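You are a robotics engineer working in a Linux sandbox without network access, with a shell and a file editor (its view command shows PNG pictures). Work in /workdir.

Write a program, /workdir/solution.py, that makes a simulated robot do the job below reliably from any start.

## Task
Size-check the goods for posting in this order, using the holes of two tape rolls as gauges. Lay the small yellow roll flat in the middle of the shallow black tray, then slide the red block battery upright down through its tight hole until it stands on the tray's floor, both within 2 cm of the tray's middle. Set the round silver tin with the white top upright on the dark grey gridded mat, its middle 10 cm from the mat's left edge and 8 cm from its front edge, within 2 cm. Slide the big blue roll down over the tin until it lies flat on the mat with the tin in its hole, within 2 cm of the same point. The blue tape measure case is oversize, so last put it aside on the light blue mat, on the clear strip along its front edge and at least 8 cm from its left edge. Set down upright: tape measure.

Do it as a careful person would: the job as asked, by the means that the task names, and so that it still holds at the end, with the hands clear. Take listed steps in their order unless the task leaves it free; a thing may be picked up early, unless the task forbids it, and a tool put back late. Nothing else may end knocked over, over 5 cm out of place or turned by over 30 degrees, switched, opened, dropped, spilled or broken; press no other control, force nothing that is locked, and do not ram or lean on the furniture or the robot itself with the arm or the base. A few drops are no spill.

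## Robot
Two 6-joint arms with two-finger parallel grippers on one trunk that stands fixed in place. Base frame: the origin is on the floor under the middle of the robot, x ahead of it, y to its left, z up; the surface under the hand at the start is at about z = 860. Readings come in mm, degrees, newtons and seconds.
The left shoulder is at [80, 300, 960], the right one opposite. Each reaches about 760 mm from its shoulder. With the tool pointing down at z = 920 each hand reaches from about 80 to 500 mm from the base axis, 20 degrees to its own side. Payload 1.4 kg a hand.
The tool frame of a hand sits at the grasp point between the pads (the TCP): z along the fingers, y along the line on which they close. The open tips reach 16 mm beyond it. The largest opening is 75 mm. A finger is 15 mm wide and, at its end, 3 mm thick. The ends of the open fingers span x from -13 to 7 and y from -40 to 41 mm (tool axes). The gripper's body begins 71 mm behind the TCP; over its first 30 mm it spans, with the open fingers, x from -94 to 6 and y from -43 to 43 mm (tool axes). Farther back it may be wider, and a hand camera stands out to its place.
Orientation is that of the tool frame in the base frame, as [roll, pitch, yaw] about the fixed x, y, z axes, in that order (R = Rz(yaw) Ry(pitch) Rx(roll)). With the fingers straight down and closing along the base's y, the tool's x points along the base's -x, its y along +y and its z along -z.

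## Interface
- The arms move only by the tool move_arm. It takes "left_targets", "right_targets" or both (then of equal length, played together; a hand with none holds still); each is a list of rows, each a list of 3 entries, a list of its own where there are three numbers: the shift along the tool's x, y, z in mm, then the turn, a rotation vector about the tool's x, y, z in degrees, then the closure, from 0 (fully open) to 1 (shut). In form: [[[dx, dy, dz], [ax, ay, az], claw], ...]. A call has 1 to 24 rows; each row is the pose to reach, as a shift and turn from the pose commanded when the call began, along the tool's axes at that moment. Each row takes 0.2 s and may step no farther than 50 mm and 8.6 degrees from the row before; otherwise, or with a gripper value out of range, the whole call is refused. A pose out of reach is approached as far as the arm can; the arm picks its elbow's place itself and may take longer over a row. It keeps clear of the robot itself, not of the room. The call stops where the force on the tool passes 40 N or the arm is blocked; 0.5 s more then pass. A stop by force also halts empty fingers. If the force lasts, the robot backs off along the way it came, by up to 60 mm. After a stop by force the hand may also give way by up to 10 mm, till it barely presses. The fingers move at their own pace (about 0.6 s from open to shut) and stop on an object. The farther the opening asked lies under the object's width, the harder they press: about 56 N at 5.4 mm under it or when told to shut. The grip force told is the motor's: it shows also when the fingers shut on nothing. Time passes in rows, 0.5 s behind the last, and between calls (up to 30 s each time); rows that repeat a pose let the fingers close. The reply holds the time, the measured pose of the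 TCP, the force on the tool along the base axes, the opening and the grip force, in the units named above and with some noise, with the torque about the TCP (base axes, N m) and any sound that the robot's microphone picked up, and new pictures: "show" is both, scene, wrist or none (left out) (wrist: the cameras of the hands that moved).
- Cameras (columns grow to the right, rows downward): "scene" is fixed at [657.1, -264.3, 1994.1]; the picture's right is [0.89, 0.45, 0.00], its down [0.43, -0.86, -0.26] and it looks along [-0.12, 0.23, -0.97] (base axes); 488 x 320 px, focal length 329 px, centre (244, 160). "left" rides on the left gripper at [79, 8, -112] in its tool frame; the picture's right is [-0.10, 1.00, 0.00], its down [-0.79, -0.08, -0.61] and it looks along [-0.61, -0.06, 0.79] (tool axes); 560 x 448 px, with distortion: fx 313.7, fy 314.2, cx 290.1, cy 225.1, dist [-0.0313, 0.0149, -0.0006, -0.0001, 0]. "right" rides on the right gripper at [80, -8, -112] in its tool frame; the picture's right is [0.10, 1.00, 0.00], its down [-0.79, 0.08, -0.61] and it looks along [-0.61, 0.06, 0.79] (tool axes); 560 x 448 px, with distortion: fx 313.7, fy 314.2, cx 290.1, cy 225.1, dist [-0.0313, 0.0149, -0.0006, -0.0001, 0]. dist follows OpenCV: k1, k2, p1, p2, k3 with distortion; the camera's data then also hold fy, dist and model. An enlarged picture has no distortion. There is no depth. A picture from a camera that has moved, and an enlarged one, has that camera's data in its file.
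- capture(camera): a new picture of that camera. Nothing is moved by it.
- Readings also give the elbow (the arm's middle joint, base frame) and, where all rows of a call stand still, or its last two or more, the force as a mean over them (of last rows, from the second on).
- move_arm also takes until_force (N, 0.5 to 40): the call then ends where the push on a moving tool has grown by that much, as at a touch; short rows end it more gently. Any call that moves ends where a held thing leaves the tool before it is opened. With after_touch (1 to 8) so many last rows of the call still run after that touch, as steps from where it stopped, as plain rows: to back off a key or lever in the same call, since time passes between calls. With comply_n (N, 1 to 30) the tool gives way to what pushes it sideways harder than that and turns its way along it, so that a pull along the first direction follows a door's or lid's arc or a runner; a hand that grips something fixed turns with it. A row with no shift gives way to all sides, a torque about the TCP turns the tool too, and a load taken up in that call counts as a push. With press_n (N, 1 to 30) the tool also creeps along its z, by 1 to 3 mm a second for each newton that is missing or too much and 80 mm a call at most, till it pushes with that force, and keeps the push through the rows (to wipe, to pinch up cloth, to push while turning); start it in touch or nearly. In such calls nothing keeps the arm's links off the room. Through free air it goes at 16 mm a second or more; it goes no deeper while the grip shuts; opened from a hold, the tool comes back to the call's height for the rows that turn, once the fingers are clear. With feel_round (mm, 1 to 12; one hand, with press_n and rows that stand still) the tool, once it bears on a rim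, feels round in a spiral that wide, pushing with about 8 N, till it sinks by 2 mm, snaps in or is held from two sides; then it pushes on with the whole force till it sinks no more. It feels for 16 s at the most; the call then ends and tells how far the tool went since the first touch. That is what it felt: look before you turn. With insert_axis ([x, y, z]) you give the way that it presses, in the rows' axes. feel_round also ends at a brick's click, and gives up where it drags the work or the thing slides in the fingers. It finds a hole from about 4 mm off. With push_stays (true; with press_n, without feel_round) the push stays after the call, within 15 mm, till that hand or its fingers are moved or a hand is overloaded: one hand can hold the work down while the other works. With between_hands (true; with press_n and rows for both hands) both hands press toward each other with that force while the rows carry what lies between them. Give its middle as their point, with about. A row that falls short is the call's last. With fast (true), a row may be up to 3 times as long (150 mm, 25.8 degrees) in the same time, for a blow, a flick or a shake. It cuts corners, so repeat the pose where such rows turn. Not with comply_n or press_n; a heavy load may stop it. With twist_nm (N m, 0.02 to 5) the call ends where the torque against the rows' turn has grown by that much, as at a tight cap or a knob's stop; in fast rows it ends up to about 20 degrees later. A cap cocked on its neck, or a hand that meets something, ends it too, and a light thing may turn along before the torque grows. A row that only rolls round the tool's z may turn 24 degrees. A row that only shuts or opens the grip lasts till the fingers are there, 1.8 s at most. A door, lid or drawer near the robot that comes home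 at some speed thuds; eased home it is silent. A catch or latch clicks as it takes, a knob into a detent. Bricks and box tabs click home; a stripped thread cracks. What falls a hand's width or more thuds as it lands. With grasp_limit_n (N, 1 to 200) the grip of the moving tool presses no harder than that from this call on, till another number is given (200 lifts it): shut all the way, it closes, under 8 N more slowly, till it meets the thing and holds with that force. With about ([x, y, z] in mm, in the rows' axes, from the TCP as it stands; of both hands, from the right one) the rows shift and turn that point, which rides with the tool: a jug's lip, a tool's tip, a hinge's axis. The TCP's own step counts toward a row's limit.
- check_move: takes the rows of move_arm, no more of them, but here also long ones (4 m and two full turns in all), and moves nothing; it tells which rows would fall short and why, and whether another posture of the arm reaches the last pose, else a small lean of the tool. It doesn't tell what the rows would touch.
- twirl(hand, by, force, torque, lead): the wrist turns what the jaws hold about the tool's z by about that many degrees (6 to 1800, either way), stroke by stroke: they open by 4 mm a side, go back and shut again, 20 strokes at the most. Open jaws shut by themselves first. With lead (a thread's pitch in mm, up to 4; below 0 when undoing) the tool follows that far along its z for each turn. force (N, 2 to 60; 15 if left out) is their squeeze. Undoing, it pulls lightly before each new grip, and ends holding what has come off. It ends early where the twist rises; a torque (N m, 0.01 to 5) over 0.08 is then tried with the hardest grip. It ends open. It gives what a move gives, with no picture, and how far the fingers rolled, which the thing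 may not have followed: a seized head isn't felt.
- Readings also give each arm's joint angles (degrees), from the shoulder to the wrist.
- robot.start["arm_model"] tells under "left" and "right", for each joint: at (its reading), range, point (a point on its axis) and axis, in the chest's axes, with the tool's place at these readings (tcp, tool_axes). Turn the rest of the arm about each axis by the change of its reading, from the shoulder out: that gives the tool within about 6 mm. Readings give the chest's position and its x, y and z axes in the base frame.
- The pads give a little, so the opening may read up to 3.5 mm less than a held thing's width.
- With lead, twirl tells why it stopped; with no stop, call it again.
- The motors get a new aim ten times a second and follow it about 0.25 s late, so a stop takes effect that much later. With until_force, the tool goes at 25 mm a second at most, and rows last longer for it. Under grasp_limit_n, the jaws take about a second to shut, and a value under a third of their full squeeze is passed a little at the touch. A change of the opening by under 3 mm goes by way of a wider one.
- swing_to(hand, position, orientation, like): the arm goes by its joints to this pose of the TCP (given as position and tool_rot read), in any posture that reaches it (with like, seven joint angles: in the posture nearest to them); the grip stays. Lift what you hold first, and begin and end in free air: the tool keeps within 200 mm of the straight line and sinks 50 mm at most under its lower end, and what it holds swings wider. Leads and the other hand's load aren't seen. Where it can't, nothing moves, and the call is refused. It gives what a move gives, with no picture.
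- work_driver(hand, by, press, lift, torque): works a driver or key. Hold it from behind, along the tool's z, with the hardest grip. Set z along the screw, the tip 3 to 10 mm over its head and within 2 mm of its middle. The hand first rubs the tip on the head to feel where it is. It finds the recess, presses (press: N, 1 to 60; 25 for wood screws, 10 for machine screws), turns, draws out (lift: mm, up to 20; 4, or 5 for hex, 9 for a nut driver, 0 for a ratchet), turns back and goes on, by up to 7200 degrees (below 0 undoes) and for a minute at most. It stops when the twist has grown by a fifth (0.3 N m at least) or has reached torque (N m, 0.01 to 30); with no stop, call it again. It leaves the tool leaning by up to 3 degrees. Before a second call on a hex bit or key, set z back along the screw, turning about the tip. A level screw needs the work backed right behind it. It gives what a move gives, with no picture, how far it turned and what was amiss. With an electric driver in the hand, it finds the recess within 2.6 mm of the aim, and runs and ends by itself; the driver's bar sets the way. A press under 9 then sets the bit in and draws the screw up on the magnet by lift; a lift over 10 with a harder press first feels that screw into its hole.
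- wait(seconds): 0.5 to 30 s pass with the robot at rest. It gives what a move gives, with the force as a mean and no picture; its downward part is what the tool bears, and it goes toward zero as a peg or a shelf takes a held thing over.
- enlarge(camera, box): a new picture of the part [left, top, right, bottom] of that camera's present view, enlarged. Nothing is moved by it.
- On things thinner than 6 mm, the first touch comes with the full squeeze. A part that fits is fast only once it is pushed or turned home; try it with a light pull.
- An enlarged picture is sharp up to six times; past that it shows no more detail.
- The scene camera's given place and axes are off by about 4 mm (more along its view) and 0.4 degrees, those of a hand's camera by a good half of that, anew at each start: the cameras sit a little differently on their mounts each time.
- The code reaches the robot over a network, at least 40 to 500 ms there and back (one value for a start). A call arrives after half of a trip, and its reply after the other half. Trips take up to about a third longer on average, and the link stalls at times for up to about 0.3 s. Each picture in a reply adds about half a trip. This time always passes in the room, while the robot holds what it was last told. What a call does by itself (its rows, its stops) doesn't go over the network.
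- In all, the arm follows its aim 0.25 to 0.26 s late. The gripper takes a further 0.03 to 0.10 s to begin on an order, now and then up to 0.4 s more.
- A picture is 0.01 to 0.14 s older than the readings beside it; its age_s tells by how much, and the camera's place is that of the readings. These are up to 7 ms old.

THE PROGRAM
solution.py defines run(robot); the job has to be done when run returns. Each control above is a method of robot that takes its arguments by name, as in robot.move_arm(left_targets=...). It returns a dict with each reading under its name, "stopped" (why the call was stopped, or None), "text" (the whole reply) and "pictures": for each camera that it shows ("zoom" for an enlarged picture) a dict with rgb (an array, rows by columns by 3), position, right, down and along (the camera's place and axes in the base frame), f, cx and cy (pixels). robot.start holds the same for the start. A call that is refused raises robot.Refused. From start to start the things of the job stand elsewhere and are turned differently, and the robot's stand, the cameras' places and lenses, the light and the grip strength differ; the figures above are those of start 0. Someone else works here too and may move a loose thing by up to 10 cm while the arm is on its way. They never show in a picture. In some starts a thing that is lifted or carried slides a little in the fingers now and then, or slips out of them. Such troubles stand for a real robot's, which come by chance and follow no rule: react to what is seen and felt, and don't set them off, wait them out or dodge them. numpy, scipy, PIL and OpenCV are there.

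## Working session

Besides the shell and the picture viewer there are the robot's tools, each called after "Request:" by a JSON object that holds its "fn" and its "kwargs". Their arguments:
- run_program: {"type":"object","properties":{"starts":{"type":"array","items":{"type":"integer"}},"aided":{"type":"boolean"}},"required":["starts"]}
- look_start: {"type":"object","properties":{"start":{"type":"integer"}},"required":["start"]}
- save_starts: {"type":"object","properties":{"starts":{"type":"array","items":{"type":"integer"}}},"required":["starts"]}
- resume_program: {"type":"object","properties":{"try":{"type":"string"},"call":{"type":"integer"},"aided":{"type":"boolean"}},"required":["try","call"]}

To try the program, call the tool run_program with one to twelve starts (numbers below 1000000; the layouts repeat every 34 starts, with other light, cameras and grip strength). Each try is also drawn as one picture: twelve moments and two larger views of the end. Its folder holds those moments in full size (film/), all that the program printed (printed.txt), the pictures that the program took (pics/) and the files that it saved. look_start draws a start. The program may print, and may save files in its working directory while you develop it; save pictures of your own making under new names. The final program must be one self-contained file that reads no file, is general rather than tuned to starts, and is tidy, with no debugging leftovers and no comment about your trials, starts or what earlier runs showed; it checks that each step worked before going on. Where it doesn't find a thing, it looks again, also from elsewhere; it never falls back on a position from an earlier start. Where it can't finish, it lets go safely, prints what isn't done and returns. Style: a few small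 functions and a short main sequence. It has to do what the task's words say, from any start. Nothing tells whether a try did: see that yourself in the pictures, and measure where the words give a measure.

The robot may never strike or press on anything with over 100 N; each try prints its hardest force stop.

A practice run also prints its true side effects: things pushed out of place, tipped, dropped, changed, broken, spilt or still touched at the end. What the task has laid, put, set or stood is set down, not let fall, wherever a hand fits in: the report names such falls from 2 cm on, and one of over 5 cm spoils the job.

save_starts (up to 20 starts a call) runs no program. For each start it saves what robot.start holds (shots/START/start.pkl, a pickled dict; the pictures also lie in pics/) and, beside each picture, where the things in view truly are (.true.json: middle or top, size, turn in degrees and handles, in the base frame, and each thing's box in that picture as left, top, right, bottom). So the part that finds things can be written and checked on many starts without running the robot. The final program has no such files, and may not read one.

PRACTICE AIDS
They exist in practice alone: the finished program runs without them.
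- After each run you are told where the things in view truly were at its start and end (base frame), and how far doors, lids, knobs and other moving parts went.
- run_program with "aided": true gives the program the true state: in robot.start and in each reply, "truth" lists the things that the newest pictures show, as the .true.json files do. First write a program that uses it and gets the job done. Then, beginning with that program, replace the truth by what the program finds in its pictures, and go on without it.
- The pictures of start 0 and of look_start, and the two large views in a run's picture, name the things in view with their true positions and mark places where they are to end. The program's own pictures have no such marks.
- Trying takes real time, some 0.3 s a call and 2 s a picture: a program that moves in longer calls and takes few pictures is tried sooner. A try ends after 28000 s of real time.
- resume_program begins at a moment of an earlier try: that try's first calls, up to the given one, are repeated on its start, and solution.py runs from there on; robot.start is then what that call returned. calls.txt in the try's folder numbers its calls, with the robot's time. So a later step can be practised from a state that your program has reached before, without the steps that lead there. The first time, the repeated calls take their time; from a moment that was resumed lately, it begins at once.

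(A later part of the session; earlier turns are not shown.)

View /workdir/end120.png

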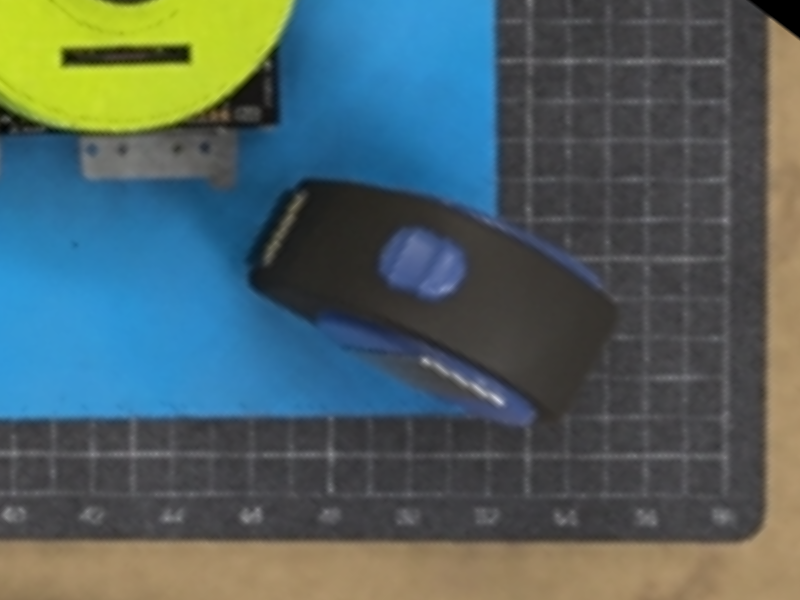

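View /workdir/runs/029_start120/pics/220_right.png

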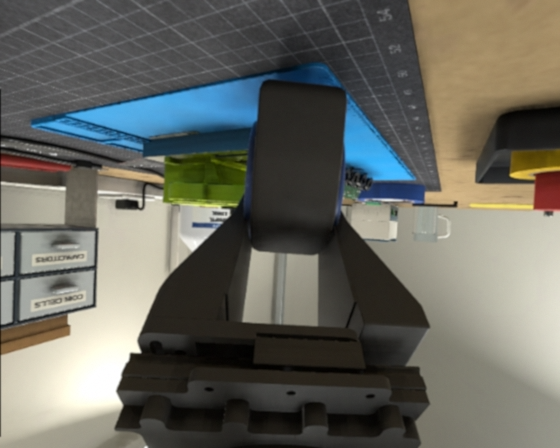

